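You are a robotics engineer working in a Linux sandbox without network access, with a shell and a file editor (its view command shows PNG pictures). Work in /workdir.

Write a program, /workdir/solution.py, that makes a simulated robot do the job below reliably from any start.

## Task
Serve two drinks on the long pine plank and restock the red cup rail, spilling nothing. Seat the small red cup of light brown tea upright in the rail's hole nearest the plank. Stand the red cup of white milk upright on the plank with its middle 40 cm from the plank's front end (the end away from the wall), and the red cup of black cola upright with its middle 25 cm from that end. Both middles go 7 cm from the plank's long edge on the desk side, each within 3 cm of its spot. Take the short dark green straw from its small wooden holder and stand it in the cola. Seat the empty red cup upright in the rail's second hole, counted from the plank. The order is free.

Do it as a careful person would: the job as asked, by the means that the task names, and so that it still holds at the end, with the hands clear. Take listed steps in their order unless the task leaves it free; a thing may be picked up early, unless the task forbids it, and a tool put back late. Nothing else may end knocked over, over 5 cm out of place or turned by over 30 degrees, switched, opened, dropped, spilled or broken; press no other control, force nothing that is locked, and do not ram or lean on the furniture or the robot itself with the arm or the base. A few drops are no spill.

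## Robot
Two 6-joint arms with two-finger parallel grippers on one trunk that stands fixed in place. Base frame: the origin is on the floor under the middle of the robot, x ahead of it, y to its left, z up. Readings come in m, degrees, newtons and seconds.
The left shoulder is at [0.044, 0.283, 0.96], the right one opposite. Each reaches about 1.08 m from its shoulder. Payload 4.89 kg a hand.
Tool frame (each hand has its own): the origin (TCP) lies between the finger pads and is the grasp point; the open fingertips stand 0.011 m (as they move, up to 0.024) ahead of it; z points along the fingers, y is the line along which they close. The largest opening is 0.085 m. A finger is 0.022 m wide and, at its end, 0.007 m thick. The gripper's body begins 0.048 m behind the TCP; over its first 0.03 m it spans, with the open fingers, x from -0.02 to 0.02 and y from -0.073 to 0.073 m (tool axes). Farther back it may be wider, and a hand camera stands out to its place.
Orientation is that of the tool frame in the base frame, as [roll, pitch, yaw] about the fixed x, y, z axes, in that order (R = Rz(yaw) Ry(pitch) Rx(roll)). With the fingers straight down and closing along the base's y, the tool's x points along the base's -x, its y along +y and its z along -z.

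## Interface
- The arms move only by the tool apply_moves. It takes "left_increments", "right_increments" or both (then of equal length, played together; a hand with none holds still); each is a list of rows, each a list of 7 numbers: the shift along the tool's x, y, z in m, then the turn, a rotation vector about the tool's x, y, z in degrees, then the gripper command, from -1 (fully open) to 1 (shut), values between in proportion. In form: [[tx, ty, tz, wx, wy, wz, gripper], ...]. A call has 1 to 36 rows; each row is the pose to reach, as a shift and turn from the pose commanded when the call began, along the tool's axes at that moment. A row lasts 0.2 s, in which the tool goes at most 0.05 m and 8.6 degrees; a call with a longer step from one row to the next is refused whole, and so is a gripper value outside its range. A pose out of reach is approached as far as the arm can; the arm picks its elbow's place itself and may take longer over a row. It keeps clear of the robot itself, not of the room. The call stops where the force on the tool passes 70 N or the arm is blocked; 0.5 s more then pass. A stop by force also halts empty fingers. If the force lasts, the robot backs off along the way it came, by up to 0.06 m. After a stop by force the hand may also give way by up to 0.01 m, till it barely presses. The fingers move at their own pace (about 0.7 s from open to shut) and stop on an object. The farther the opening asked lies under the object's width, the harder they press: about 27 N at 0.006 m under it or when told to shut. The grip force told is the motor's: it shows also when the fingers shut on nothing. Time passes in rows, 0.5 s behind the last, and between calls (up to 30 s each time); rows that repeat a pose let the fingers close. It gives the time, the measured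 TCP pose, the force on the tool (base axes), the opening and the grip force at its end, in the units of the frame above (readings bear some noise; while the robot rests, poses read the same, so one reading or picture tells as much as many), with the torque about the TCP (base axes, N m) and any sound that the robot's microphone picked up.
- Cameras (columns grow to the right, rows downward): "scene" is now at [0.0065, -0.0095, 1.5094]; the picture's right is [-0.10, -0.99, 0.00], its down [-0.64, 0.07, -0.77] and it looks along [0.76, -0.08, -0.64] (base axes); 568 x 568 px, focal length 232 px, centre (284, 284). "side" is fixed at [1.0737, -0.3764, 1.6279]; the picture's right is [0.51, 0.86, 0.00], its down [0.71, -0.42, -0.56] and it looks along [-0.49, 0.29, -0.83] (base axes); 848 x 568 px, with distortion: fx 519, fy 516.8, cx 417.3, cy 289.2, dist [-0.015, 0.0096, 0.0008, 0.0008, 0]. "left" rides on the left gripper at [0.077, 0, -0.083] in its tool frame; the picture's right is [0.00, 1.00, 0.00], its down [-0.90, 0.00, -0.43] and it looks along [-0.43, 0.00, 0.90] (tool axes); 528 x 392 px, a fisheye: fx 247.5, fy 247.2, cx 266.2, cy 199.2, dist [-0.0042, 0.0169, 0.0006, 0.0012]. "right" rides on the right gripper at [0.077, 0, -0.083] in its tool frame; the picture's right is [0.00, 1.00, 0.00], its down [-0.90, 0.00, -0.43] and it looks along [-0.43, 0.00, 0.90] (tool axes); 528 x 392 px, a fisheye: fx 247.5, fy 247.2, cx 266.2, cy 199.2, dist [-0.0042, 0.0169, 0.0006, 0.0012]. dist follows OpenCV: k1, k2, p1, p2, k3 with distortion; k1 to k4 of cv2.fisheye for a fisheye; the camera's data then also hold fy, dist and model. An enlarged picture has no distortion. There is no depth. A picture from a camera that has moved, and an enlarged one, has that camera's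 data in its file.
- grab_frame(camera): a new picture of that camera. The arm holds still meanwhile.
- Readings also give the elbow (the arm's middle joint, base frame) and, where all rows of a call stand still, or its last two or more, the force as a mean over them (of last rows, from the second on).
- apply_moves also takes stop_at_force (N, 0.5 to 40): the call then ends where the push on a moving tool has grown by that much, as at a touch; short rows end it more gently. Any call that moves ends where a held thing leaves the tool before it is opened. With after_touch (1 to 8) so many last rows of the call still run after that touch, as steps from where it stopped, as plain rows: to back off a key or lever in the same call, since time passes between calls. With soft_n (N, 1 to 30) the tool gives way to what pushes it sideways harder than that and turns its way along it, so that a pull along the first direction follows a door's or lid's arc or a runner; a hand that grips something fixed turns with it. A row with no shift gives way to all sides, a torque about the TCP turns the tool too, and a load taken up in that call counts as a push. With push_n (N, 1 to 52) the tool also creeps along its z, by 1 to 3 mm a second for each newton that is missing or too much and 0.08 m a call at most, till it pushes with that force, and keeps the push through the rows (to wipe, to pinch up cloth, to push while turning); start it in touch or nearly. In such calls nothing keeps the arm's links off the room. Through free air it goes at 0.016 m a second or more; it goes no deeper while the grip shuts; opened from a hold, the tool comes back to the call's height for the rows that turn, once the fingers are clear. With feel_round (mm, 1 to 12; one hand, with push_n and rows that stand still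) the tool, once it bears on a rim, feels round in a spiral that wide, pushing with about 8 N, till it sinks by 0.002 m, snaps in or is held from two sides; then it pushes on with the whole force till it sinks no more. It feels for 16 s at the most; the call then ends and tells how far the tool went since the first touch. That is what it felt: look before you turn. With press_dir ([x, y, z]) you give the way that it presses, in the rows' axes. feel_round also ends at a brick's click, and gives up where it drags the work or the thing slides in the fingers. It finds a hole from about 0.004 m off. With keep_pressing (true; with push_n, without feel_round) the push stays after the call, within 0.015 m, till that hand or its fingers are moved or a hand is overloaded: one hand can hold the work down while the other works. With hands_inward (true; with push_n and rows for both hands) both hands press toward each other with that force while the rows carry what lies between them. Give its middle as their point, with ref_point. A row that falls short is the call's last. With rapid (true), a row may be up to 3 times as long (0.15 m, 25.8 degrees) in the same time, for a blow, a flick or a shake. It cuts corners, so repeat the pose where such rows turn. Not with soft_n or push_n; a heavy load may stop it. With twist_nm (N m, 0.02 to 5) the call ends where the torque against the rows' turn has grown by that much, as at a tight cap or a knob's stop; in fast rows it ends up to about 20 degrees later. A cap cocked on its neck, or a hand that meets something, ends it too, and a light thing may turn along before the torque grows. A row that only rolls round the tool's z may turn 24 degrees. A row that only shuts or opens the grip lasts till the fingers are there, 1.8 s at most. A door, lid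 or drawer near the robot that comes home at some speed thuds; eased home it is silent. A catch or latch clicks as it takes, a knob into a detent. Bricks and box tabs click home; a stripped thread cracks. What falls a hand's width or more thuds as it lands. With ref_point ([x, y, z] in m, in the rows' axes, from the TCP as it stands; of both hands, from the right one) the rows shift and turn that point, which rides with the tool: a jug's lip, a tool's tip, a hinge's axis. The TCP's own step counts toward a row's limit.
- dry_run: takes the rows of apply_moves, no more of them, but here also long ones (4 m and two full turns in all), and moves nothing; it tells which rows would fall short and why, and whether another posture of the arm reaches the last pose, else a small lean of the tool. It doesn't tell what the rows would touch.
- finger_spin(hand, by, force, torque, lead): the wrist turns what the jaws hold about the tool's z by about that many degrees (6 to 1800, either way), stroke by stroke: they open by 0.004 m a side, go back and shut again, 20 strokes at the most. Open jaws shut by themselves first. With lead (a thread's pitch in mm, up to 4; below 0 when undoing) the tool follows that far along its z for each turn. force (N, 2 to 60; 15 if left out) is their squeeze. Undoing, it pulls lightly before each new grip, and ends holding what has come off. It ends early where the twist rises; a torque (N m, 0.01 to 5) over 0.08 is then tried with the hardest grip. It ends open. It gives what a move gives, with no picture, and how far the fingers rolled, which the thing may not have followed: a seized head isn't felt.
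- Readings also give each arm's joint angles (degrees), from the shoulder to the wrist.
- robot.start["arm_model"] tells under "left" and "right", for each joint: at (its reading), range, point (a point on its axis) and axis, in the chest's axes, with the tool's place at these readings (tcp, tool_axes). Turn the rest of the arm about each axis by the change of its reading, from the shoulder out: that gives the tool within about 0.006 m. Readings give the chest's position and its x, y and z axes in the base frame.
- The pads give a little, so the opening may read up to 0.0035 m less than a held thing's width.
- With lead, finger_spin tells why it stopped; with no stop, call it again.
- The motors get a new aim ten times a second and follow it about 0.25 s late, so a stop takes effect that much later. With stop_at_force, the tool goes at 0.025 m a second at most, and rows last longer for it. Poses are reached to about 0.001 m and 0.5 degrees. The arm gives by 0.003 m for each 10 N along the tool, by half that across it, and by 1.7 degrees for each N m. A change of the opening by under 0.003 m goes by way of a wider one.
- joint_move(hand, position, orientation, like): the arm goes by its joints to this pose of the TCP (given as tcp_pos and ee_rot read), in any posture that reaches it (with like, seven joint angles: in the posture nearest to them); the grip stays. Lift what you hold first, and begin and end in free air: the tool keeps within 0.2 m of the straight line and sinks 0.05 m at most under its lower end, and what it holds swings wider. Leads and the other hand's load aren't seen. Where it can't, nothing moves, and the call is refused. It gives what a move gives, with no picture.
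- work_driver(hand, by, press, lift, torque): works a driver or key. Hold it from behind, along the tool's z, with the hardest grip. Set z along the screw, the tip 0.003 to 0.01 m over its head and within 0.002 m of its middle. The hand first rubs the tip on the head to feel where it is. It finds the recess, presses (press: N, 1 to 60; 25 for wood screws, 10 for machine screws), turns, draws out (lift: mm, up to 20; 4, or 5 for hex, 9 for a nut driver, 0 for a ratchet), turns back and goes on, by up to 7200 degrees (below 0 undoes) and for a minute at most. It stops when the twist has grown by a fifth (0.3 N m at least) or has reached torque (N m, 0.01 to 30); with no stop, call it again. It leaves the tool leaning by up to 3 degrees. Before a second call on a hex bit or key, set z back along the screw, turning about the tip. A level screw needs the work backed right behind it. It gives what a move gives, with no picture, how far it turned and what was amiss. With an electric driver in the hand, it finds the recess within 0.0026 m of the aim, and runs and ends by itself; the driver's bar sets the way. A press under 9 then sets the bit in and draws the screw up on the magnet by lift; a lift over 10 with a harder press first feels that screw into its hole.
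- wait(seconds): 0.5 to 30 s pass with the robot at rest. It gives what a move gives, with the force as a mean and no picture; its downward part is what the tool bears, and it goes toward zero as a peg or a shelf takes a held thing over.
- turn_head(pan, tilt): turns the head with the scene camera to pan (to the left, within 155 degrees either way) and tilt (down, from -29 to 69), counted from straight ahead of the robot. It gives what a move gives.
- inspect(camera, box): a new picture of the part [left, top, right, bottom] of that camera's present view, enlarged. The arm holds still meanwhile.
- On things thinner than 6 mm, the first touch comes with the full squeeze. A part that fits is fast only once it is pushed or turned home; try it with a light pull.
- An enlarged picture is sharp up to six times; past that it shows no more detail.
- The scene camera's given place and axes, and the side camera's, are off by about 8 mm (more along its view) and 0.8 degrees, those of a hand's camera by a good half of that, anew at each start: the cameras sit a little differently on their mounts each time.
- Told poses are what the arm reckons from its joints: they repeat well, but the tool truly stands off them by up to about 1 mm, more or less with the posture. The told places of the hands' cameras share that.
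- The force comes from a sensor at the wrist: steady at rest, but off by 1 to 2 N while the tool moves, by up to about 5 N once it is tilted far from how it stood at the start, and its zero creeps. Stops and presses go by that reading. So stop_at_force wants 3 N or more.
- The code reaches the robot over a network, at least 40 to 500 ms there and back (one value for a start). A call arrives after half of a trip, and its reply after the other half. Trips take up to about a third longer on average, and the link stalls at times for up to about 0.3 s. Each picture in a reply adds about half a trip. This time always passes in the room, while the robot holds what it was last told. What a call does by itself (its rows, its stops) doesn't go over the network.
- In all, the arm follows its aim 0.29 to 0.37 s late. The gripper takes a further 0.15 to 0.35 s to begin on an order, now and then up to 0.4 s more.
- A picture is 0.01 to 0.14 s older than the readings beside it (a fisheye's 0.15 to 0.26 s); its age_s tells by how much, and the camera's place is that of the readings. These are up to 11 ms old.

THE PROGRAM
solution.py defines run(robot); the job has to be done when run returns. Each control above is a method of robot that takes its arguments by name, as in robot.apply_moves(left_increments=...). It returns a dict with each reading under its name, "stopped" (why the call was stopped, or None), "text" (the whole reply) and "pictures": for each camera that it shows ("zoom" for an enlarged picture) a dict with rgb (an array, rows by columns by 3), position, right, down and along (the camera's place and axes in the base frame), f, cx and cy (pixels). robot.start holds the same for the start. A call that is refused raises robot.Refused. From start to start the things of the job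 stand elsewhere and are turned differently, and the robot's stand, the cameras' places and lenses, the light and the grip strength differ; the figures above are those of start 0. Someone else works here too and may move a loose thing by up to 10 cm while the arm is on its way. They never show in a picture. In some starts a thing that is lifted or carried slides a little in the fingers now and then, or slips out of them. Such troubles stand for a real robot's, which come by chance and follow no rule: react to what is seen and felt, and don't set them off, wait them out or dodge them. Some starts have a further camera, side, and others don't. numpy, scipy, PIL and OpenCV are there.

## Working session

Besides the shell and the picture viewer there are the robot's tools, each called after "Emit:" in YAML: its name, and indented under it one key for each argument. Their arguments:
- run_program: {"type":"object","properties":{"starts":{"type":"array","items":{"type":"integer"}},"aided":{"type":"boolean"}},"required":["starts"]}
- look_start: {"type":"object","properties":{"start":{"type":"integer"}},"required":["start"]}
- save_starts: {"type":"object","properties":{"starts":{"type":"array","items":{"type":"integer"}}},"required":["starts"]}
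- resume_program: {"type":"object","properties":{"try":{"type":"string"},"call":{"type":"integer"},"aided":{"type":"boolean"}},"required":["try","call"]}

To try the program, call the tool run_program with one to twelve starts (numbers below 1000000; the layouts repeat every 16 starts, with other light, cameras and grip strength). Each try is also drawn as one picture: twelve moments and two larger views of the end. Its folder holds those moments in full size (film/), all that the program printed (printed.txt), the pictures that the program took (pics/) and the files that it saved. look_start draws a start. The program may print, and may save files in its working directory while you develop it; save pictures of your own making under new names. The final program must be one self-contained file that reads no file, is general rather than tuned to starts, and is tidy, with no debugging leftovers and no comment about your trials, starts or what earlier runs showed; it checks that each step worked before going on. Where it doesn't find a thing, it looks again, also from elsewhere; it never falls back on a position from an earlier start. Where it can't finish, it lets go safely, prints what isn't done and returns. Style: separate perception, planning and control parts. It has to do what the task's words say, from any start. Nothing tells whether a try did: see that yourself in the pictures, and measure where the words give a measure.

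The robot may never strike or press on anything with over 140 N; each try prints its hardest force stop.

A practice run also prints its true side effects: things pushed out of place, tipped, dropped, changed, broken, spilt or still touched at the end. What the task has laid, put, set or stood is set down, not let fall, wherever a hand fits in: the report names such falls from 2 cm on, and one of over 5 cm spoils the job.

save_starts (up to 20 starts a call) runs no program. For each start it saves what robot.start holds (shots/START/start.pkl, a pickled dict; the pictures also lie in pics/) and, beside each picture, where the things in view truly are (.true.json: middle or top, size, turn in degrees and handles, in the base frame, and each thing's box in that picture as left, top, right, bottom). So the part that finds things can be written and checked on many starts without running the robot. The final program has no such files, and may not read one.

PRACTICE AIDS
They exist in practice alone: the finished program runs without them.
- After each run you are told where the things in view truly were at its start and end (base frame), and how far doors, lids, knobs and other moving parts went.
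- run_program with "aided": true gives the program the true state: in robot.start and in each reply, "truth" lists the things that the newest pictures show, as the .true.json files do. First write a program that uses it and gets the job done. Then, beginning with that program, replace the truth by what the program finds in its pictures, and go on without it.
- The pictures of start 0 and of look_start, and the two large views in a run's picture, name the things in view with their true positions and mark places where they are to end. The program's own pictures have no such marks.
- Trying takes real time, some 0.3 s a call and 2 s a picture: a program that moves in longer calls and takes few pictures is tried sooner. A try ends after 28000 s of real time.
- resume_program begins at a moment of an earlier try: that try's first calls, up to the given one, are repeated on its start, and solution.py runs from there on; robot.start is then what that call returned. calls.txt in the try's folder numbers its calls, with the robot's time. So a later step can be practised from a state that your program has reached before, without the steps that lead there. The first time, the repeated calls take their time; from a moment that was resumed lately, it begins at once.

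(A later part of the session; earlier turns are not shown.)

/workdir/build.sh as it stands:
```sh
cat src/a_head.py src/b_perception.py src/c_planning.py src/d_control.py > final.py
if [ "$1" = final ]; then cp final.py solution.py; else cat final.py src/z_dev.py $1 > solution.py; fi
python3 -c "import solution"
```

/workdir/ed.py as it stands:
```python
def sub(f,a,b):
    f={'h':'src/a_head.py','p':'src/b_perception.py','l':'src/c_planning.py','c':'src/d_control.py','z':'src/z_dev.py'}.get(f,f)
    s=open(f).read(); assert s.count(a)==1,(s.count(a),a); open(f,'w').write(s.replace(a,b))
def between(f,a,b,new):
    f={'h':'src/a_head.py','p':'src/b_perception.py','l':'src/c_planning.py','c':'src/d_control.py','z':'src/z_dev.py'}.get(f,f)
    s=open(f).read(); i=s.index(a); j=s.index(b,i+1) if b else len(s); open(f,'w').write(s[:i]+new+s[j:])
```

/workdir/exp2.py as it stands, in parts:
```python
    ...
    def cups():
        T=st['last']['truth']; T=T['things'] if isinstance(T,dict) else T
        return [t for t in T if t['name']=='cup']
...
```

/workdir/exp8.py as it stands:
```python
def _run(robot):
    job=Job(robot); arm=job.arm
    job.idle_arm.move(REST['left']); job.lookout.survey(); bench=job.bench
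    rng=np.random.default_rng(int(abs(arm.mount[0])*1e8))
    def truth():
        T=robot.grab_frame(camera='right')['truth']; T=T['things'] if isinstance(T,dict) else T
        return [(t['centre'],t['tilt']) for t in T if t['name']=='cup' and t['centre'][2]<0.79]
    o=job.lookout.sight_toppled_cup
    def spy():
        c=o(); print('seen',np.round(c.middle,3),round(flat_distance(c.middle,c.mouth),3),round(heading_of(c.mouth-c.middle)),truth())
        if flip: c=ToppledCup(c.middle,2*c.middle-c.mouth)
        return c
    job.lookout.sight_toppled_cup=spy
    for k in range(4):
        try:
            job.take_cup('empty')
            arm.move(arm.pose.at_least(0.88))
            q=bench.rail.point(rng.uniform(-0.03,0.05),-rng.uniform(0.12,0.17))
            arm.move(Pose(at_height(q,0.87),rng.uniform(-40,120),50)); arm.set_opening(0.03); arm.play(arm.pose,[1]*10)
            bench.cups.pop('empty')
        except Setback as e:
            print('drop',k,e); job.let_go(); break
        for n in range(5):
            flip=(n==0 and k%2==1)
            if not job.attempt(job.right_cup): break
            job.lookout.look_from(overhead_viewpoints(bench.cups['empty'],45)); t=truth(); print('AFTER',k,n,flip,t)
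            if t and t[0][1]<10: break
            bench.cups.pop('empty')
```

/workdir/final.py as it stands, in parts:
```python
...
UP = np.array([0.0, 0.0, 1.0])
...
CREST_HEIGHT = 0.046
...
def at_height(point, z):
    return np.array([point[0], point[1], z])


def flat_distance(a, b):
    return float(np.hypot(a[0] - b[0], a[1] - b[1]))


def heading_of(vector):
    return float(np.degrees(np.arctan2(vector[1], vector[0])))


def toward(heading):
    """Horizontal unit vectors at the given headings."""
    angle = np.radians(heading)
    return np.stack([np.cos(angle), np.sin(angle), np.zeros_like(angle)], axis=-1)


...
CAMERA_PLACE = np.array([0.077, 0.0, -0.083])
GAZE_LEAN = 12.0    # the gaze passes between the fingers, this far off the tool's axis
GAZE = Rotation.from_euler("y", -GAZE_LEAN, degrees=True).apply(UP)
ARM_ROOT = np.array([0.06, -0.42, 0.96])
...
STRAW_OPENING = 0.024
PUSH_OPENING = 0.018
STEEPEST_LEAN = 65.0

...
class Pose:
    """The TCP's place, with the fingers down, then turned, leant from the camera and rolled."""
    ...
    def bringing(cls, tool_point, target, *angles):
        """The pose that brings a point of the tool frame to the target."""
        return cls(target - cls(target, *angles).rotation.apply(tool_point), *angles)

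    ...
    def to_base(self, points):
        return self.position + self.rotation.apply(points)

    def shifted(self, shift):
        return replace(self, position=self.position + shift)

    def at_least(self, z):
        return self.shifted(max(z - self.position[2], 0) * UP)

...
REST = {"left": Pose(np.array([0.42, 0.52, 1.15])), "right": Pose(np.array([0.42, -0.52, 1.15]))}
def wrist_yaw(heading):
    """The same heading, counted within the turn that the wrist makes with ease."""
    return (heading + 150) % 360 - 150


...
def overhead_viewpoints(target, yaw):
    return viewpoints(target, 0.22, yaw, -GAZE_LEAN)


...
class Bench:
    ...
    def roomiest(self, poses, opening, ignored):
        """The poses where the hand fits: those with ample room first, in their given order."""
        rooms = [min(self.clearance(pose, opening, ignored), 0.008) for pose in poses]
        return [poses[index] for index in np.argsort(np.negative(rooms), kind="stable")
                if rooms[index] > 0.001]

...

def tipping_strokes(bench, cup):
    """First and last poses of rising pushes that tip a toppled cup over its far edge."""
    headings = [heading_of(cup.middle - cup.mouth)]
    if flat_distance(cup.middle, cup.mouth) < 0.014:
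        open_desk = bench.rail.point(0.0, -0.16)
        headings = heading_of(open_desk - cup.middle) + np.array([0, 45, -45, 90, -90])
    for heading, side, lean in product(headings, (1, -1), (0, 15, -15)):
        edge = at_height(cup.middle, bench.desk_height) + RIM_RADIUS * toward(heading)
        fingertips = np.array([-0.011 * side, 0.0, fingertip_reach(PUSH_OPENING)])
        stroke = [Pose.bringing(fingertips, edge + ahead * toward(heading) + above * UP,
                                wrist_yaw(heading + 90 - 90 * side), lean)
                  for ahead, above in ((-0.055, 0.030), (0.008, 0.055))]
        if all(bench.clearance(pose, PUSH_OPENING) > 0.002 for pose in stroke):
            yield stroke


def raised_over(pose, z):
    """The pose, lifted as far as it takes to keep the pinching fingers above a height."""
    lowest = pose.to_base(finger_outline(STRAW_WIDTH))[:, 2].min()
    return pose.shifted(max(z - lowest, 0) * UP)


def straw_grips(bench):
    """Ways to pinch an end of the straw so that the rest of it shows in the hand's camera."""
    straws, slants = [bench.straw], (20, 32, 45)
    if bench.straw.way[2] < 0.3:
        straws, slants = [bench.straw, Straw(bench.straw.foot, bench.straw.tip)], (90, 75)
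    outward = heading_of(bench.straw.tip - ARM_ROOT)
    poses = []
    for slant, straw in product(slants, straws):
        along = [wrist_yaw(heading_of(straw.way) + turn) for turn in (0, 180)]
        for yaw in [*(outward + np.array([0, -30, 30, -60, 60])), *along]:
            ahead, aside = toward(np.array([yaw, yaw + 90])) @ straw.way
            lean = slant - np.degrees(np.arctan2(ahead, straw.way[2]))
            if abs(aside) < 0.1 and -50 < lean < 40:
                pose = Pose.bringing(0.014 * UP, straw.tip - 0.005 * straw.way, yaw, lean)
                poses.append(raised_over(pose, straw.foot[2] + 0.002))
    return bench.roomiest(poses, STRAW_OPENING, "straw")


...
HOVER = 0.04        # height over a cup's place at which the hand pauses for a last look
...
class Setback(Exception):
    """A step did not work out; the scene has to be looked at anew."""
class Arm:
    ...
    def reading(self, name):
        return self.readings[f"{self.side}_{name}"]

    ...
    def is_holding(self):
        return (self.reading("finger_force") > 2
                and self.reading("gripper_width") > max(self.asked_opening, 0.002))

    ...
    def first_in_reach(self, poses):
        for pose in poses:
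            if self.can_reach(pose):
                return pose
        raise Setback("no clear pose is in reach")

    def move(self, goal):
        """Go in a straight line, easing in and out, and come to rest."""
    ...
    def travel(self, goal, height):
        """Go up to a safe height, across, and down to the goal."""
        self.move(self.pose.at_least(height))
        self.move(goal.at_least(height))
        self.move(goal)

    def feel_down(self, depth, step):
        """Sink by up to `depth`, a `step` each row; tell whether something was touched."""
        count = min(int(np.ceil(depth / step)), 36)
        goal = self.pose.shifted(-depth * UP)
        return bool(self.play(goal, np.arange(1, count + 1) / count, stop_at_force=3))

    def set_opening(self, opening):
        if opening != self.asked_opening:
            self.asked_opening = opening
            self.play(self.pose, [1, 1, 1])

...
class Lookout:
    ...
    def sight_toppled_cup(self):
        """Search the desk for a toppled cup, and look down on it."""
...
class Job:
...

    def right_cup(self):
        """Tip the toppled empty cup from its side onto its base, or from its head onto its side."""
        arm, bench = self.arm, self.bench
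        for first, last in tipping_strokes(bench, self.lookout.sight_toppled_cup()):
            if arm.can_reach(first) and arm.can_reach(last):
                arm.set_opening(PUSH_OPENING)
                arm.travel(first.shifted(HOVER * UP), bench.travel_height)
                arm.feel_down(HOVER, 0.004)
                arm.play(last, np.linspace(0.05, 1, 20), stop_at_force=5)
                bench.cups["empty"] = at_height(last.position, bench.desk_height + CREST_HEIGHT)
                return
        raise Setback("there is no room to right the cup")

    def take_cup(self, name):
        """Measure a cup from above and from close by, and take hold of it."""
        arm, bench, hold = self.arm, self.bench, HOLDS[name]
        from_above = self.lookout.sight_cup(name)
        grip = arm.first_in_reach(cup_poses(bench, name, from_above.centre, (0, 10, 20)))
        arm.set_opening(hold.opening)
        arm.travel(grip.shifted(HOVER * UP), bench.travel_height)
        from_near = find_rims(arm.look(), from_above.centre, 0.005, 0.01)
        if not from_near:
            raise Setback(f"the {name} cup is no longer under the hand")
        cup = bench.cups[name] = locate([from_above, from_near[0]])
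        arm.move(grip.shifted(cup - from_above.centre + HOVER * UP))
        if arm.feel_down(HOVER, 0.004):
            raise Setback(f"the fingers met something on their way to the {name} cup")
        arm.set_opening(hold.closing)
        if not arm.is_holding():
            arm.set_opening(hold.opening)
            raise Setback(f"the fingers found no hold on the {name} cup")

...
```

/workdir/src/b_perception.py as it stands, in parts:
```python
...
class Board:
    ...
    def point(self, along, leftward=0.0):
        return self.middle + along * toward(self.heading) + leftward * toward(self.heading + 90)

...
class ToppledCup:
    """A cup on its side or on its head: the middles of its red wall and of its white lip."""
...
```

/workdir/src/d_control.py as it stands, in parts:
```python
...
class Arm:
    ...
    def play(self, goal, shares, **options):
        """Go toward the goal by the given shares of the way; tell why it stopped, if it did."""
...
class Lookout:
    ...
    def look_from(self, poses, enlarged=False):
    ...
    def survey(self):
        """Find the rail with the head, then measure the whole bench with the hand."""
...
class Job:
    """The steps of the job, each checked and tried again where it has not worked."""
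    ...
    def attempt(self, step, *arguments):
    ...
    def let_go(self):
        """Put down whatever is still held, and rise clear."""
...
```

Emit:
run_program:
  starts: [0,2,3]
  aided: true

```text
start 0: the program ran to its end; ended at 370 s after 239 calls; force stops 0; side effects: none; picture: runs/025_start0/film.png
truly, at the start (base frame, m): blue-marked cup middle [0.601, -0.274, 0.832], turned -116.0 degrees; fourth cup rail hole top [0.567, -0.115, 0.775], turned -90.0 degrees; cup middle [0.569, -0.022, 0.799], turned 10.0 degrees; serving plank top [0.8, -0.23, 0.808], turned -90.0 degrees; cup middle [0.563, 0.066, 0.799], turned -40.0 degrees; short stirring straw middle [0.671, 0.175, 0.791], turned -50.0 degrees; cup middle [0.726, 0.007, 0.774], turned 129.0 degrees; third cup rail hole top [0.569, -0.022, 0.775], turned -90.0 degrees; straw holder middle [0.668, 0.179, 0.764], turned -50.0 degrees
truly, at the end (base frame, m): blue-marked cup middle [0.601, -0.274, 0.832], turned -116.0 degrees; fourth cup rail hole top [0.567, -0.115, 0.775], turned -90.0 degrees; cup middle [0.569, -0.022, 0.799], turned 10.0 degrees; serving plank top [0.8, -0.23, 0.808], turned -90.0 degrees; cup middle [0.563, 0.066, 0.799], turned -40.0 degrees; short stirring straw middle [0.671, 0.175, 0.791], turned -50.0 degrees; cup middle [0.635, -0.003, 0.77], turned -2.0 degrees; third cup rail hole top [0.569, -0.022, 0.775], turned -90.0 degrees; measuring spoon middle [1.144, -0.168, 0.859], turned 86.0 degrees; spoon rest middle [1.142, -0.221, 0.834], turned -106.0 degrees; tripod head knob middle [1.073, -0.382, 0.803], turned to 0.0 degrees (shut 0.0, open 270.0); tripod head middle [1.085, -0.424, 0.815], turned -94.0 degrees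; tripod head plate middle [1.096, -0.445, 0.833], turned to 0.0 degrees (shut 0.0, open 180.0); foam bowl middle [1.16, -0.055, 0.773], turned -90.0 degrees
truly, parts that move: tripod head plate turns from 0 (shut) to 180 (open) degrees: 0 at the start, 0 to 0 on the way, 0 at the end; tripod head knob turns from 0 (shut) to 270 (open) degrees: 0 at the start, 0 to 0 on the way, 0 at the end
seen [0.693 0.124 0.78 ] 0.024 43 [([0.694, 0.124, 0.77], 79)]
AFTER 0 0 False [([0.671, 0.101, 0.77], 79)]
seen [0.669 0.101 0.78 ] 0.023 44 [([0.671, 0.101, 0.77], 79)]
AFTER 0 1 False [([0.65, 0.083, 0.77], 79)]
seen [0.648 0.081 0.78 ] 0.022 47 [([0.65, 0.083, 0.77], 79)]
AFTER 0 2 False [([0.641, 0.072, 0.77], 80)]
seen [0.64  0.071 0.78 ] 0.022 50 [([0.641, 0.072, 0.77], 80)]
AFTER 0 3 False [([0.637, 0.033, 0.77], 79)]
seen [0.636 0.031 0.78 ] 0.022 67 [([0.637, 0.033, 0.77], 79)]
AFTER 0 4 False [([0.635, -0.003, 0.77], 79)]
drop 1 the empty cup is not standing anywhere in view

start 2: the program ran to its end; ended at 290 s after 272 calls; force stops 0; side effects: none; picture: runs/025_start2/film.png
truly, at the start (base frame, m): blue-marked cup middle [0.637, -0.16, 0.832], turned -73.0 degrees; fourth cup rail hole top [0.567, -0.065, 0.775], turned -90.0 degrees; cup middle [0.569, 0.028, 0.799], turned 10.0 degrees; serving plank top [0.8, -0.18, 0.808], turned -90.0 degrees; cup middle [0.563, 0.116, 0.799], turned -40.0 degrees; short stirring straw middle [0.671, 0.225, 0.791], turned -50.0 degrees; cup middle [0.748, 0.07, 0.774], turned 147.0 degrees; third cup rail hole top [0.569, 0.028, 0.775], turned -90.0 degrees; straw holder middle [0.668, 0.229, 0.764], turned -50.0 degrees
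truly, at the end (base frame, m): blue-marked cup middle [0.637, -0.16, 0.832], turned -73.0 degrees; fourth cup rail hole top [0.567, -0.065, 0.775], turned -90.0 degrees; cup middle [0.569, 0.028, 0.799], turned 10.0 degrees; serving plank top [0.8, -0.18, 0.808], turned -90.0 degrees; cup middle [0.563, 0.116, 0.799], turned -40.0 degrees; short stirring straw middle [0.671, 0.225, 0.791], turned -50.0 degrees; cup middle [0.836, 0.162, 0.77], turned -46.0 degrees; third cup rail hole top [0.569, 0.028, 0.775], turned -90.0 degrees; measuring spoon middle [1.144, -0.119, 0.859], turned 86.0 degrees; spoon rest middle [1.142, -0.171, 0.834], turned -107.0 degrees; tripod head knob middle [1.073, -0.332, 0.803], turned to 0.0 degrees (shut 0.0, open 270.0); tripod head middle [1.085, -0.374, 0.815], turned -94.0 degrees; tripod head plate middle [1.096, -0.395, 0.833], turned to 0.0 degrees (shut 0.0, open 180.0); foam bowl middle [1.16, -0.006, 0.773], turned -90.0 degrees
truly, parts that move: tripod head plate turns from 0 (shut) to 180 (open) degrees: 0 at the start, 0 to 0 on the way, 0 at the end; tripod head knob turns from 0 (shut) to 270 (open) degrees: 0 at the start, 0 to 0 on the way, 0 at the end
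seen [0.737 0.074 0.78 ] 0.021 -128 [([0.735, 0.07, 0.77], 79)]
AFTER 0 0 False [([0.76, 0.097, 0.77], 79)]
seen [0.762 0.101 0.78 ] 0.02 -131 [([0.76, 0.097, 0.77], 79)]
AFTER 0 1 False [([0.791, 0.118, 0.77], 79)]
seen [0.793 0.124 0.78 ] 0.019 -129 [([0.791, 0.118, 0.77], 79)]
AFTER 0 2 False [([0.81, 0.147, 0.77], 80)]
seen [0.815 0.154 0.78 ] 0.017 -144 [([0.81, 0.147, 0.77], 80)]
AFTER 0 3 False [([0.836, 0.162, 0.77], 80)]
seen [0.842 0.17  0.78 ] 0.018 -152 [([0.836, 0.162, 0.77], 80)]
Setback: there is no room to right the cup.
drop 1 the empty cup is not standing anywhere in view

start 3: the program ran to its end; ended at 288 s after 193 calls; force stops 0; side effects: none; picture: runs/025_start3/film.png
truly, at the start (base frame, m): blue-marked cup middle [0.543, -0.176, 0.832], turned 10.0 degrees; fourth cup rail hole top [0.467, -0.065, 0.775], turned -90.0 degrees; cup middle [0.469, 0.028, 0.799], turned 10.0 degrees; serving plank top [0.7, -0.18, 0.808], turned -90.0 degrees; cup middle [0.463, 0.116, 0.799], turned -40.0 degrees; short stirring straw middle [0.571, 0.225, 0.791], turned -50.0 degrees; cup middle [0.643, 0.068, 0.774], turned -80.0 degrees; third cup rail hole top [0.469, 0.028, 0.775], turned -90.0 degrees; straw holder middle [0.568, 0.229, 0.764], turned -50.0 degrees; tripod head knob middle [0.973, -0.332, 0.803], turned to 0.0 degrees (shut 0.0, open 270.0); tripod head plate middle [0.996, -0.395, 0.833], turned to 0.0 degrees (shut 0.0, open 180.0); usb connector middle [0.788, 0.253, 0.755], turned -74.0 degrees; tripod head middle [0.985, -0.374, 0.815], turned -94.0 degrees; barrel connector middle [0.792, 0.298, 0.755], turned -115.0 degrees
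truly, at the end (base frame, m): blue-marked cup middle [0.543, -0.176, 0.832], turned 10.0 degrees; fourth cup rail hole top [0.467, -0.065, 0.775], turned -90.0 degrees; cup middle [0.469, 0.028, 0.799], turned 10.0 degrees; serving plank top [0.7, -0.18, 0.808], turned -90.0 degrees; cup middle [0.463, 0.116, 0.799], turned -40.0 degrees; short stirring straw middle [0.571, 0.225, 0.791], turned -50.0 degrees; cup middle [0.744, 0.202, 0.77], turned 21.0 degrees; third cup rail hole top [0.469, 0.028, 0.775], turned -90.0 degrees; usb connector middle [0.788, 0.253, 0.755], turned -74.0 degrees; barrel connector middle [0.792, 0.298, 0.755], turned -115.0 degrees; straw holder middle [0.568, 0.229, 0.764], turned -50.0 degrees; glass bowl middle [1.015, 0.203, 0.793], turned -90.0 degrees; foam bowl middle [1.06, -0.006, 0.773], turned -90.0 degrees
truly, parts that move: tripod head knob turns from 0 (shut) to 270 (open) degrees: 0 at the start, 0 to 0 on the way, 0 at the end; tripod head plate turns from 0 (shut) to 180 (open) degrees: 0 at the start, 0 to 0 on the way, 0 at the end
seen [0.662 0.053 0.78 ] 0.022 -104 [([0.661, 0.05, 0.77], 79)]
AFTER 0 0 False [([0.667, 0.083, 0.77], 79)]
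seen [0.668 0.086 0.78 ] 0.022 -114 [([0.667, 0.083, 0.77], 79)]
AFTER 0 1 False [([0.683, 0.113, 0.77], 79)]
seen [0.684 0.116 0.78 ] 0.021 -119 [([0.683, 0.113, 0.77], 79)]
AFTER 0 2 False [([0.7, 0.141, 0.77], 79)]
seen [0.701 0.144 0.78 ] 0.02 -122 [([0.7, 0.141, 0.77], 79)]
AFTER 0 3 False [([0.721, 0.17, 0.77], 79)]
seen [0.723 0.175 0.78 ] 0.019 -120 [([0.721, 0.17, 0.77], 79)]
CRASH Traceback (most recent call last):
<run_path>.Setback: the hand did not get where it was sent
```

```bash
cd /workdir && grep -n -i "closing\|squeez\|CUP_GRIP\|crack" src_v1/*.py | head; sed -n 1,40p exp4.py | cut -c1-200; tail -n 12 runs/013*/printed.txt runs/014*/printed.txt 2>/dev/null | cut -c1-220 | head -50
```

```text
src_v1/b_perception.py:232:        gaps = ndimage.binary_fill_holes(ndimage.binary_closing(paint, iterations=2)) & ~paint
src_v1/b_perception.py:357:    green = ndimage.binary_opening(ndimage.binary_closing(green, iterations=2), iterations=2)
src_v1/d_control.py:7:CUP_GRIP = 0.043    # a few newtons on the rim; the thin cups crack under more
src_v1/d_control.py:362:            self.arm.set_opening(CUP_GRIP - narrower)
src_v1/p1.py:217:            ndimage.binary_fill_holes(ndimage.binary_closing(patch, iterations=2)) & ~patch, iterations=3))

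def _run(robot):
    job=Job(robot); arm=job.arm
    job.idle_arm.move(REST['left']); job.lookout.survey(); bench=job.bench
    home=dict(bench.cups)
    for n,z in (('tea',bench.plank.middle[2]),('milk',bench.rail.middle[2]-HOLE_DEPTH),('cola',bench.rail.middle[2]-HOLE_DEPTH),('empty',bench.desk_height)): home[n]=at_height(home[n],z+CREST_HEIGHT)
    for name in ('milk','empty','cola'):
        for k in range(9):
            try:
                rim=job.take_cup(name)
                job.put_cup(name,rim,home[name] if k%2 else bench.spot(name)+CREST_HEIGHT*UP)
            except Setback as e:
                print(name,k,e); job.let_go()
                if 'under the hand' not in str(e): break
==> runs/013_start1/printed.txt <==
0: [centred #0 44.8/8 t0 #2 44.5/3 t0 DENT] [0.049, 0.048, 0.047]
1: [centred #0 44.8/7 t0 #2 44.2/3 t0 CRACK] [0.049, 0.048, 0.047]
2: [centred #0 45.1/7 t0 #3 44.8/0 t0 CRACK] [0.049, 0.048, 0.047]

==> runs/013_start108/printed.txt <==
0: [centred #0 42.8/0 t0 CRACK] [0.049, 0.048, 0.047]
1: [centred #0 45.2/8 t0 #2 43.1/0 t0 CRACK] [0.049, 0.048, 0.047]
2: [centred #0 44.8/8 t0 #3 43.1/0 t0 CRACK] [0.049, 0.048, 0.047]

==> runs/013_start111/printed.txt <==
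0: [centred #0 44.4/0 t0 CRACK] [0.049, 0.048, 0.047]
1: [centred #0 44.4/4 t0 #14 43.6/0 t0 CRACK] [0.049, 0.048, 0.047]
2: [centred #0 44.4/3 t0 #1 43.1/0 t0 CRACK] [0.049, 0.048, 0.047]

==> runs/014_start1/printed.txt <==
0: [off #0 44.8/8 t0 a-1.8 #3 43.5/0 t0 a0.2 CRACK] [0.049, 0.048, 0.047]
1: [yaw #0 44.5/5 t0 a9.2 #15 43.5/2 t0 a-11.9 CRACK] [0.049, 0.048, 0.047]
2: [pinch #0 8.3/35 t1 a-1.7 #39 8.3/35 t0 a-0.5] [off #0 44.8/8 t0 a0.5 #1 44.8/0 t0 a-0.6 CRACK] [0.049, 0.048, 0.047]

==> runs/014_start108/printed.txt <==
0: [yaw #0 42.8/0 t0 a-0.4 CRACK] [0.049, 0.048, 0.047]
1: [pinch #0 8.7/44 t0 a-1.6 #39 8.4/44 t0 a-0.6] [off #0 44.5/3 t0 a0.4 #10 43.1/0 t0 a0.4 CRACK] [0.049, 0.048, 0.047]
2: [off #0 45.6/0 t0 a6.2 CRACK] [0.049, 0.048, 0.047]

==> runs/014_start111/printed.txt <==
0: [pinch #0 8.8/41 t1 a-1.7 #39 8.4/41 t1 a-0.7] [off #0 45.1/8 t2 a0.3 #3 45.5/1 t0 a0.3 CRACK] [0.049, 0.048, 0.047]
1: [off #0 44.4/8 t0 a-0.2 #2 43.6/0 t0 a-0.2 CRACK] [0.049, 0.048, 0.047]
2: [yaw #0 44.4/0 t0 a11.3 CRACK] [0.049, 0.048, 0.047]
```

```bash
cd /workdir && grep -n "CRACK\|DENT" exp3.py exp2.py exp.py | cut -c1-250 | head -5; cat > e11.py <<'E'
from ed import *
between('l','def tipping_strokes(','def raised_over(','''def righting_grips(bench, cup):
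    """Ways to take a toppled cup round its stiff base so that leaning the hand raises its mouth."""
    if flat_distance(cup.middle, cup.mouth) < 0.012:
        base = at_height(cup.middle, bench.desk_height + CREST_HEIGHT)
        ways = product(heading_of(base - ARM_ROOT) + np.array([0, 45, -45]), (28, 14, 0))
    else:
        heading = heading_of(cup.middle - cup.mouth)
        base = at_height(cup.middle + 0.02 * toward(heading), bench.desk_height + 0.017)
        ways = product([wrist_yaw(heading)], (14, 0, 28))
    return bench.roomiest([Pose.bringing(PAD, base, *way) for way in ways], BASE_OPENING, None)


def righting_releases(bench):
    """Poses that put a cup held round its base on the plank, with the hand beside the plank."""
    bases = [bench.plank.point(along - bench.plank.length / 2) + 0.016 * UP for along in (0.12, 0.06)]
    poses = [Pose.bringing(PAD, base, bench.plank.heading - turn, -STEEPEST_LEAN)
             for base in bases for turn in (105, 135)]
    return bench.roomiest(poses, BASE_OPENING, None)


''')
sub('l','PUSH_OPENING = 0.018\n','BASE_OPENING = 0.06\n')
sub('l','GAZE_LEAN = 12.0 ','PAD = np.array([0.0, 0.0, 0.014])\nGAZE_LEAN = 12.0 ')
sub('l','Pose.bringing(0.014 * UP, straw.tip','Pose.bringing(PAD, straw.tip')
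between('c','    def right_cup(self):','    def take_cup(','''    def right_cup(self):
        """Turn the toppled empty cup from its side onto its base, or from its head onto its side."""
        arm, bench = self.arm, self.bench
        grip = arm.first_in_reach(righting_grips(bench, self.lookout.sight_toppled_cup()))
        arm.set_opening(BASE_OPENING)
        arm.travel(grip.shifted(HOVER * UP), bench.travel_height)
        arm.feel_down(HOVER, 0.004)
        arm.set_opening(0.033)
        if not arm.is_holding():
            arm.set_opening(BASE_OPENING)
            raise Setback("the fingers missed the toppled cup")
        arm.move(arm.pose.at_least(bench.travel_height + HOVER))
        release = arm.first_in_reach(righting_releases(bench))
        arm.travel(release.shifted(HOVER * UP), bench.travel_height + HOVER)
        arm.feel_down(HOVER + 0.005, 0.002)
        arm.set_opening(BASE_OPENING)
        bench.cups["empty"] = at_height(arm.pose.to_base(PAD), bench.plank.middle[2] + CREST_HEIGHT)

''')
sub('exp8.py','''        if flip: c=ToppledCup(c.middle,2*c.middle-c.mouth)
''','')
sub('exp8.py',"t['centre'][2]<0.79","abs(t['centre'][2]-0.799)>0.003")
sub('exp8.py','''    for k in range(4):''','''    so=arm.set_opening
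    def rep(w):
        so(w)
        if w==0.033:
            r=[]
            for i in range(8):
                r.append(f"{arm.reading('gripper_width')*1000:.1f}/{arm.reading('finger_force'):.0f}{arm.readings.get('heard') or ''}"); so(0.05); so(w)
            print('closings',*r)
    arm.set_opening=rep
    for k in range(3):''')
E
python3 e11.py; sh build.sh exp8.py
```

```text
exp2.py:33:                ev=' CRACK' if any('heard' in x for x in (o,o1,o2)) else ' DENT' if odd else ''
exp.py:28:            if any('heard' in x for x in (o,o1,o2)): s+=' CRACK'+str(['heard' in x for x in (o1,o,o2)]); break
exp.py:29:            if odd: s+=' DENT'; break
```

Emit:
run_program:
  starts: [0,108,111]
  aided: true

```text
start 0: the program ran to its end; ended at 234 s after 158 calls; force stops 0; side effects: none; picture: runs/026_start0/film.png
truly, at the start (base frame, m): blue-marked cup middle [0.601, -0.274, 0.832], turned -116.0 degrees; fourth cup rail hole top [0.567, -0.115, 0.775], turned -90.0 degrees; cup middle [0.569, -0.022, 0.799], turned 10.0 degrees; serving plank top [0.8, -0.23, 0.808], turned -90.0 degrees; cup middle [0.563, 0.066, 0.799], turned -40.0 degrees; short stirring straw middle [0.671, 0.175, 0.791], turned -50.0 degrees; cup middle [0.726, 0.007, 0.774], turned 129.0 degrees; third cup rail hole top [0.569, -0.022, 0.775], turned -90.0 degrees; straw holder middle [0.668, 0.179, 0.764], turned -50.0 degrees
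truly, at the end (base frame, m): blue-marked cup middle [0.601, -0.274, 0.832], turned -116.0 degrees; fourth cup rail hole top [0.567, -0.115, 0.775], turned -90.0 degrees; cup middle [0.569, -0.022, 0.799], turned 10.0 degrees; serving plank top [0.8, -0.23, 0.808], turned -90.0 degrees; cup middle [0.563, 0.066, 0.799], turned -40.0 degrees; short stirring straw middle [0.671, 0.175, 0.791], turned -50.0 degrees; cup middle [0.787, 0.016, 0.77], turned -125.0 degrees; third cup rail hole top [0.569, -0.022, 0.775], turned -90.0 degrees; measuring spoon middle [1.144, -0.168, 0.859], turned 86.0 degrees; spoon rest middle [1.142, -0.221, 0.834], turned -106.0 degrees; tripod head knob middle [1.073, -0.382, 0.803], turned to 0.0 degrees (shut 0.0, open 270.0); tripod head middle [1.085, -0.424, 0.815], turned -94.0 degrees; tripod head plate middle [1.096, -0.445, 0.833], turned to 0.0 degrees (shut 0.0, open 180.0); foam bowl middle [1.16, -0.055, 0.773], turned -90.0 degrees
truly, parts that move: tripod head plate turns from 0 (shut) to 180 (open) degrees: 0 at the start, 0 to 0 on the way, 0 at the end; tripod head knob turns from 0 (shut) to 270 (open) degrees: 0 at the start, 0 to 0 on the way, 0 at the end
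seen [0.784 0.02  0.781] 0.022 -40 [([0.786, 0.019, 0.77], 79)]
closings 34.4/3 34.1/2 34.4/3 34.1/2 34.1/3 34.1/2 34.1/3 34.1/2
Setback: no clear pose is in reach.
drop 1 the empty cup is not standing anywhere in view

start 108: the program ran to its end; ended at 78 s after 51 calls; force stops 0; side effects: none; picture: runs/026_start108/film.png
truly, at the start (base frame, m): blue-marked cup middle [0.587, -0.209, 0.832], turned -142.0 degrees; fourth cup rail hole top [0.517, -0.065, 0.775], turned -90.0 degrees; cup middle [0.519, 0.028, 0.799], turned 10.0 degrees; serving plank top [0.75, -0.18, 0.808], turned -90.0 degrees; cup middle [0.513, 0.116, 0.799], turned -40.0 degrees; short stirring straw middle [0.621, 0.225, 0.791], turned -50.0 degrees; cup middle [0.68, 0.082, 0.774], turned 46.0 degrees; third cup rail hole top [0.519, 0.028, 0.775], turned -90.0 degrees; straw holder middle [0.618, 0.229, 0.764], turned -50.0 degrees
truly, at the end (base frame, m): blue-marked cup middle [0.587, -0.209, 0.832], turned -142.0 degrees; fourth cup rail hole top [0.517, -0.065, 0.775], turned -90.0 degrees; cup middle [0.519, 0.028, 0.799], turned 10.0 degrees; serving plank top [0.75, -0.18, 0.808], turned -90.0 degrees; cup middle [0.513, 0.116, 0.799], turned -40.0 degrees; short stirring straw middle [0.621, 0.225, 0.791], turned -50.0 degrees; cup middle [0.6, 0.052, 0.774], turned 48.0 degrees; third cup rail hole top [0.519, 0.028, 0.775], turned -90.0 degrees; straw holder middle [0.618, 0.229, 0.764], turned -50.0 degrees; usb connector middle [0.838, 0.253, 0.755], turned -74.0 degrees; barrel connector middle [0.842, 0.298, 0.755], turned -115.0 degrees; glass bowl middle [1.065, 0.203, 0.793], turned -90.0 degrees
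truly, parts that move: tripod head knob turns from 0 (shut) to 270 (open) degrees: 0 at the start, 0 to 0 on the way, 0 at the end; tripod head plate turns from 0 (shut) to 180 (open) degrees: 0 at the start, 0 to 0 on the way, 0 at the end
drop 0 the empty cup is no longer under the hand

start 111: the program ran to its end; ended at 254 s after 229 calls; force stops 0; side effects: none; picture: runs/026_start111/film.png
truly, at the start (base frame, m): blue-marked cup middle [0.542, -0.143, 0.832], turned 74.0 degrees; fourth cup rail hole top [0.467, -0.065, 0.775], turned -90.0 degrees; cup middle [0.469, 0.028, 0.799], turned 10.0 degrees; serving plank top [0.7, -0.18, 0.808], turned -90.0 degrees; cup middle [0.463, 0.116, 0.799], turned -40.0 degrees; short stirring straw middle [0.571, 0.225, 0.791], turned -50.0 degrees; cup middle [0.68, 0.07, 0.774], turned -90.0 degrees; third cup rail hole top [0.469, 0.028, 0.775], turned -90.0 degrees; straw holder middle [0.568, 0.229, 0.764], turned -50.0 degrees; usb connector middle [0.788, 0.253, 0.755], turned -74.0 degrees; barrel connector middle [0.792, 0.298, 0.755], turned -115.0 degrees
truly, at the end (base frame, m): blue-marked cup middle [0.542, -0.143, 0.832], turned 74.0 degrees; fourth cup rail hole top [0.467, -0.065, 0.775], turned -90.0 degrees; cup middle [0.469, 0.028, 0.799], turned 10.0 degrees; serving plank top [0.7, -0.18, 0.808], turned -90.0 degrees; cup middle [0.463, 0.116, 0.799], turned -40.0 degrees; short stirring straw middle [0.571, 0.225, 0.791], turned -50.0 degrees; cup middle [0.612, 0.169, 0.774], turned -17.0 degrees; third cup rail hole top [0.469, 0.028, 0.775], turned -90.0 degrees; measuring spoon middle [1.044, -0.119, 0.859], turned 86.0 degrees; spoon rest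 middle [1.042, -0.171, 0.834], turned -107.0 degrees; tripod head knob middle [0.973, -0.332, 0.803], turned to 0.0 degrees (shut 0.0, open 270.0); tripod head middle [0.985, -0.374, 0.815], turned -94.0 degrees; tripod head plate middle [0.996, -0.395, 0.833], turned to 0.0 degrees (shut 0.0, open 180.0); foam bowl middle [1.06, -0.006, 0.773], turned -90.0 degrees; dowel middle [1.073, -0.282, 0.79], turned -112.0 degrees
truly, parts that move: tripod head knob turns from 0 (shut) to 270 (open) degrees: 0 at the start, 0 to 0 on the way, 0 at the end; tripod head plate turns from 0 (shut) to 180 (open) degrees: 0 at the start, 0 to 0 on the way, 0 at the end
Setback: no toppled cup is in view.
Setback: no toppled cup is in view.
Setback: no toppled cup is in view.
```

```bash
cd /workdir && sed -i 's/set_opening(0.033)/set_opening(0.031)/' src/d_control.py && cat > exp8.py <<'E'

def _run(robot):
    job=Job(robot); arm=job.arm
    job.idle_arm.move(REST['left']); job.lookout.survey(); bench=job.bench
    rng=np.random.default_rng(int(abs(arm.mount[0])*1e8))
    job.attempt(job.serve,'tea') or job.attempt(job.serve,'tea')
    def truth():
        T=robot.grab_frame(camera='right')['truth']; T=T['things'] if isinstance(T,dict) else T
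        return [(t['centre'],t['tilt']) for t in T if t['name']=='cup' and abs(t['centre'][2]-0.799)>0.003]
    o=job.lookout.sight_toppled_cup
    def spy():
        c=o(); print('seen',np.round(c.middle,3),round(flat_distance(c.middle,c.mouth),3),round(heading_of(c.mouth-c.middle)),truth())
        return c
    job.lookout.sight_toppled_cup=spy
    so=arm.set_opening
    def rep(w):
        so(w)
        if w==0.031:
            r=[]
            for i in range(6):
                r.append(f"{arm.reading('gripper_width')*1000:.1f}/{arm.reading('finger_force'):.0f}{arm.readings.get('heard') or ''}"); so(0.05); so(w)
            print('closings',*r)
    arm.set_opening=rep
    for k in range(4):
        try:
            job.take_cup('empty')
            arm.move(arm.pose.at_least(0.93))
            q=bench.rail.point(rng.uniform(-0.03,0.05),-rng.uniform(0.14,0.19))
            arm.travel(Pose(at_height(q,0.88),rng.uniform(-40,0),65),0.93); arm.set_opening(0.03); arm.play(arm.pose,[1]*10)
            job.lookout.look_from(overhead_viewpoints(q,45)); t=truth(); print('DROPPED',t)
            if t and t[0][1]<10: continue
            bench.cups.pop('empty')
        except Setback as e:
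            print('drop',k,e); job.let_go()
            if 'under the' in str(e): continue
            break
        for n in range(3):
            if not job.attempt(job.right_cup): break
            job.lookout.look_from(overhead_viewpoints(bench.cups['empty'],45)); t=truth(); print('AFTER',k,n,t)
            if t and t[0][1]<10: break
            bench.cups.pop('empty')
E
sh build.sh exp8.py
```

```text
(no output)
```

Emit:
run_program:
  starts: [1,108,111]
  aided: true

```text
start 1: the program ran to its end; ended at 244 s after 198 calls; force stops 0; side effects: cup broken; picture: runs/027_start1/film.png
truly, at the start (base frame, m): blue-marked cup middle [0.649, -0.148, 0.832], turned 139.0 degrees; fourth cup rail hole top [0.567, -0.065, 0.775], turned -90.0 degrees; cup middle [0.569, 0.028, 0.799], turned 10.0 degrees; serving plank top [0.8, -0.18, 0.808], turned -90.0 degrees; cup middle [0.563, 0.116, 0.799], turned -40.0 degrees; short stirring straw middle [0.671, 0.225, 0.791], turned -50.0 degrees; cup middle [0.754, 0.077, 0.774], turned -37.0 degrees; third cup rail hole top [0.569, 0.028, 0.775], turned -90.0 degrees; straw holder middle [0.668, 0.229, 0.764], turned -50.0 degrees; barrel connector middle [0.892, 0.298, 0.755], turned -115.0 degrees; usb connector middle [0.888, 0.253, 0.755], turned -74.0 degrees
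truly, at the end (base frame, m): blue-marked cup middle [0.567, -0.066, 0.799], turned 140.0 degrees; fourth cup rail hole top [0.567, -0.065, 0.775], turned -90.0 degrees; cup middle [0.569, 0.028, 0.799], turned 10.0 degrees; serving plank top [0.8, -0.18, 0.808], turned -90.0 degrees; cup middle [0.563, 0.116, 0.799], turned -40.0 degrees; short stirring straw middle [0.671, 0.225, 0.791], turned -50.0 degrees; cup middle [0.786, -0.033, 0.77], turned -156.0 degrees; third cup rail hole top [0.569, 0.028, 0.775], turned -90.0 degrees; measuring spoon middle [1.144, -0.119, 0.859], turned 86.0 degrees; spoon rest middle [1.142, -0.171, 0.834], turned -107.0 degrees; tripod head knob middle [1.073, -0.332, 0.803], turned to 0.0 degrees (shut 0.0, open 270.0); tripod head middle [1.085, -0.374, 0.815], turned -94.0 degrees; tripod head plate middle [1.096, -0.395, 0.833], turned to 0.0 degrees (shut 0.0, open 180.0); foam bowl middle [1.16, -0.006, 0.773], turned -90.0 degrees
truly, parts that move: tripod head knob turns from 0 (shut) to 270 (open) degrees: 0 at the start, 0 to 0 on the way, 0 at the end; tripod head plate turns from 0 (shut) to 180 (open) degrees: 0 at the start, 0 to 0 on the way, 0 at the end
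drop 0 the empty cup is no longer under the hand
DROPPED [([0.787, -0.031, 0.77], 79)]
seen [ 0.785 -0.028  0.779] 0.021 -69 [([0.787, -0.031, 0.77], 79)]
#146 204s _run>right_cup>rep>set_opening (778.6 -13.2 779.4) w31.4 f0.2 F[-0.1, 1.1, 0.2] STOP stopped in row 3 (right hand): the held thing left the 
closings 32.6/7 32.6/8 33.3/5 32.6/7 33.3/5 31.4/0crack
Setback: the fingers missed the toppled cup.
drop 2 the empty cup is not standing anywhere in view

start 108: the program ran to its end; ended at 247 s after 182 calls; force stops 0; side effects: cup broken; picture: runs/027_start108/film.png
truly, at the start (base frame, m): blue-marked cup middle [0.587, -0.209, 0.832], turned -142.0 degrees; fourth cup rail hole top [0.517, -0.065, 0.775], turned -90.0 degrees; cup middle [0.519, 0.028, 0.799], turned 10.0 degrees; serving plank top [0.75, -0.18, 0.808], turned -90.0 degrees; cup middle [0.513, 0.116, 0.799], turned -40.0 degrees; short stirring straw middle [0.621, 0.225, 0.791], turned -50.0 degrees; cup middle [0.68, 0.082, 0.774], turned 46.0 degrees; third cup rail hole top [0.519, 0.028, 0.775], turned -90.0 degrees; straw holder middle [0.618, 0.229, 0.764], turned -50.0 degrees
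truly, at the end (base frame, m): blue-marked cup middle [0.517, -0.066, 0.799], turned -142.0 degrees; fourth cup rail hole top [0.517, -0.065, 0.775], turned -90.0 degrees; cup middle [0.519, 0.028, 0.799], turned 10.0 degrees; serving plank top [0.75, -0.18, 0.808], turned -90.0 degrees; cup middle [0.513, 0.116, 0.799], turned -40.0 degrees; short stirring straw middle [0.621, 0.225, 0.791], turned -50.0 degrees; cup middle [0.727, 0.051, 0.77], turned 161.0 degrees; third cup rail hole top [0.519, 0.028, 0.775], turned -90.0 degrees; measuring spoon middle [1.094, -0.119, 0.859], turned 86.0 degrees; spoon rest middle [1.092, -0.171, 0.834], turned -107.0 degrees; tripod head knob middle [1.023, -0.332, 0.803], turned to 0.0 degrees (shut 0.0, open 270.0); tripod head middle [1.035, -0.374, 0.815], turned -94.0 degrees; tripod head plate middle [1.046, -0.395, 0.833], turned to 0.0 degrees (shut 0.0, open 180.0); foam bowl middle [1.11, -0.006, 0.773], turned -90.0 degrees; dowel middle [1.123, -0.282, 0.79], turned -112.0 degrees
truly, parts that move: tripod head knob turns from 0 (shut) to 270 (open) degrees: 0 at the start, 0 to 0 on the way, 0 at the end; tripod head plate turns from 0 (shut) to 180 (open) degrees: 0 at the start, 0 to 0 on the way, 0 at the end
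DROPPED [([0.73, 0.053, 0.77], 79)]
seen [0.731 0.057 0.78 ] 0.021 -117 [([0.73, 0.053, 0.77], 79)]
#119 186s _run>right_cup>rep>set_opening (738.0 71.6 781.3) w31.5 f0.0 F[0.4, 0.0, -0.4] STOP stopped in row 3 (right hand): the held thing left the t
closings 32.9/7 31.5/0crack 31.5/0 31.5/0 31.5/0 31.5/0
Setback: the fingers missed the toppled cup.
drop 1 the empty cup is not standing anywhere in view

start 111: the program ran to its end; ended at 226 s after 166 calls; force stops 0; side effects: cup broken; picture: runs/027_start111/film.png
truly, at the start (base frame, m): blue-marked cup middle [0.542, -0.143, 0.832], turned 74.0 degrees; fourth cup rail hole top [0.467, -0.065, 0.775], turned -90.0 degrees; cup middle [0.469, 0.028, 0.799], turned 10.0 degrees; serving plank top [0.7, -0.18, 0.808], turned -90.0 degrees; cup middle [0.463, 0.116, 0.799], turned -40.0 degrees; short stirring straw middle [0.571, 0.225, 0.791], turned -50.0 degrees; cup middle [0.68, 0.07, 0.774], turned -90.0 degrees; third cup rail hole top [0.469, 0.028, 0.775], turned -90.0 degrees; straw holder middle [0.568, 0.229, 0.764], turned -50.0 degrees; usb connector middle [0.788, 0.253, 0.755], turned -74.0 degrees; barrel connector middle [0.792, 0.298, 0.755], turned -115.0 degrees
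truly, at the end (base frame, m): blue-marked cup middle [0.467, -0.066, 0.799], turned 74.0 degrees; fourth cup rail hole top [0.467, -0.065, 0.775], turned -90.0 degrees; cup middle [0.469, 0.028, 0.799], turned 10.0 degrees; serving plank top [0.7, -0.18, 0.808], turned -90.0 degrees; cup middle [0.463, 0.116, 0.799], turned -40.0 degrees; short stirring straw middle [0.571, 0.225, 0.791], turned -50.0 degrees; cup middle [0.709, 0.057, 0.77], turned 39.0 degrees; third cup rail hole top [0.469, 0.028, 0.775], turned -90.0 degrees; measuring spoon middle [1.044, -0.119, 0.859], turned 86.0 degrees; spoon rest middle [1.042, -0.171, 0.834], turned -107.0 degrees; tripod head knob middle [0.973, -0.332, 0.803], turned to 0.0 degrees (shut 0.0, open 270.0); tripod head middle [0.985, -0.374, 0.815], turned -94.0 degrees; tripod head plate middle [0.996, -0.395, 0.833], turned to 0.0 degrees (shut 0.0, open 180.0); foam bowl middle [1.06, -0.006, 0.773], turned -90.0 degrees; dowel middle [1.073, -0.282, 0.79], turned -112.0 degrees
truly, parts that move: tripod head knob turns from 0 (shut) to 270 (open) degrees: 0 at the start, 0 to 0 on the way, 0 at the end; tripod head plate turns from 0 (shut) to 180 (open) degrees: 0 at the start, 0 to 0 on the way, 0 at the end
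DROPPED [([0.709, 0.058, 0.77], 79)]
seen [0.707 0.06  0.78 ] 0.022 -52 [([0.709, 0.058, 0.77], 79)]
#108 168s _run>right_cup>rep>set_opening (697.3 72.9 780.0) w31.7 f0.1 F[-0.2, 0.5, 0.1] STOP stopped in row 3 (right hand): the held thing left the t
closings 31.7/0crack 31.7/0 31.7/0 31.7/0 31.7/0 31.7/0
Setback: the fingers missed the toppled cup.
drop 1 the empty cup is not standing anywhere in view
```

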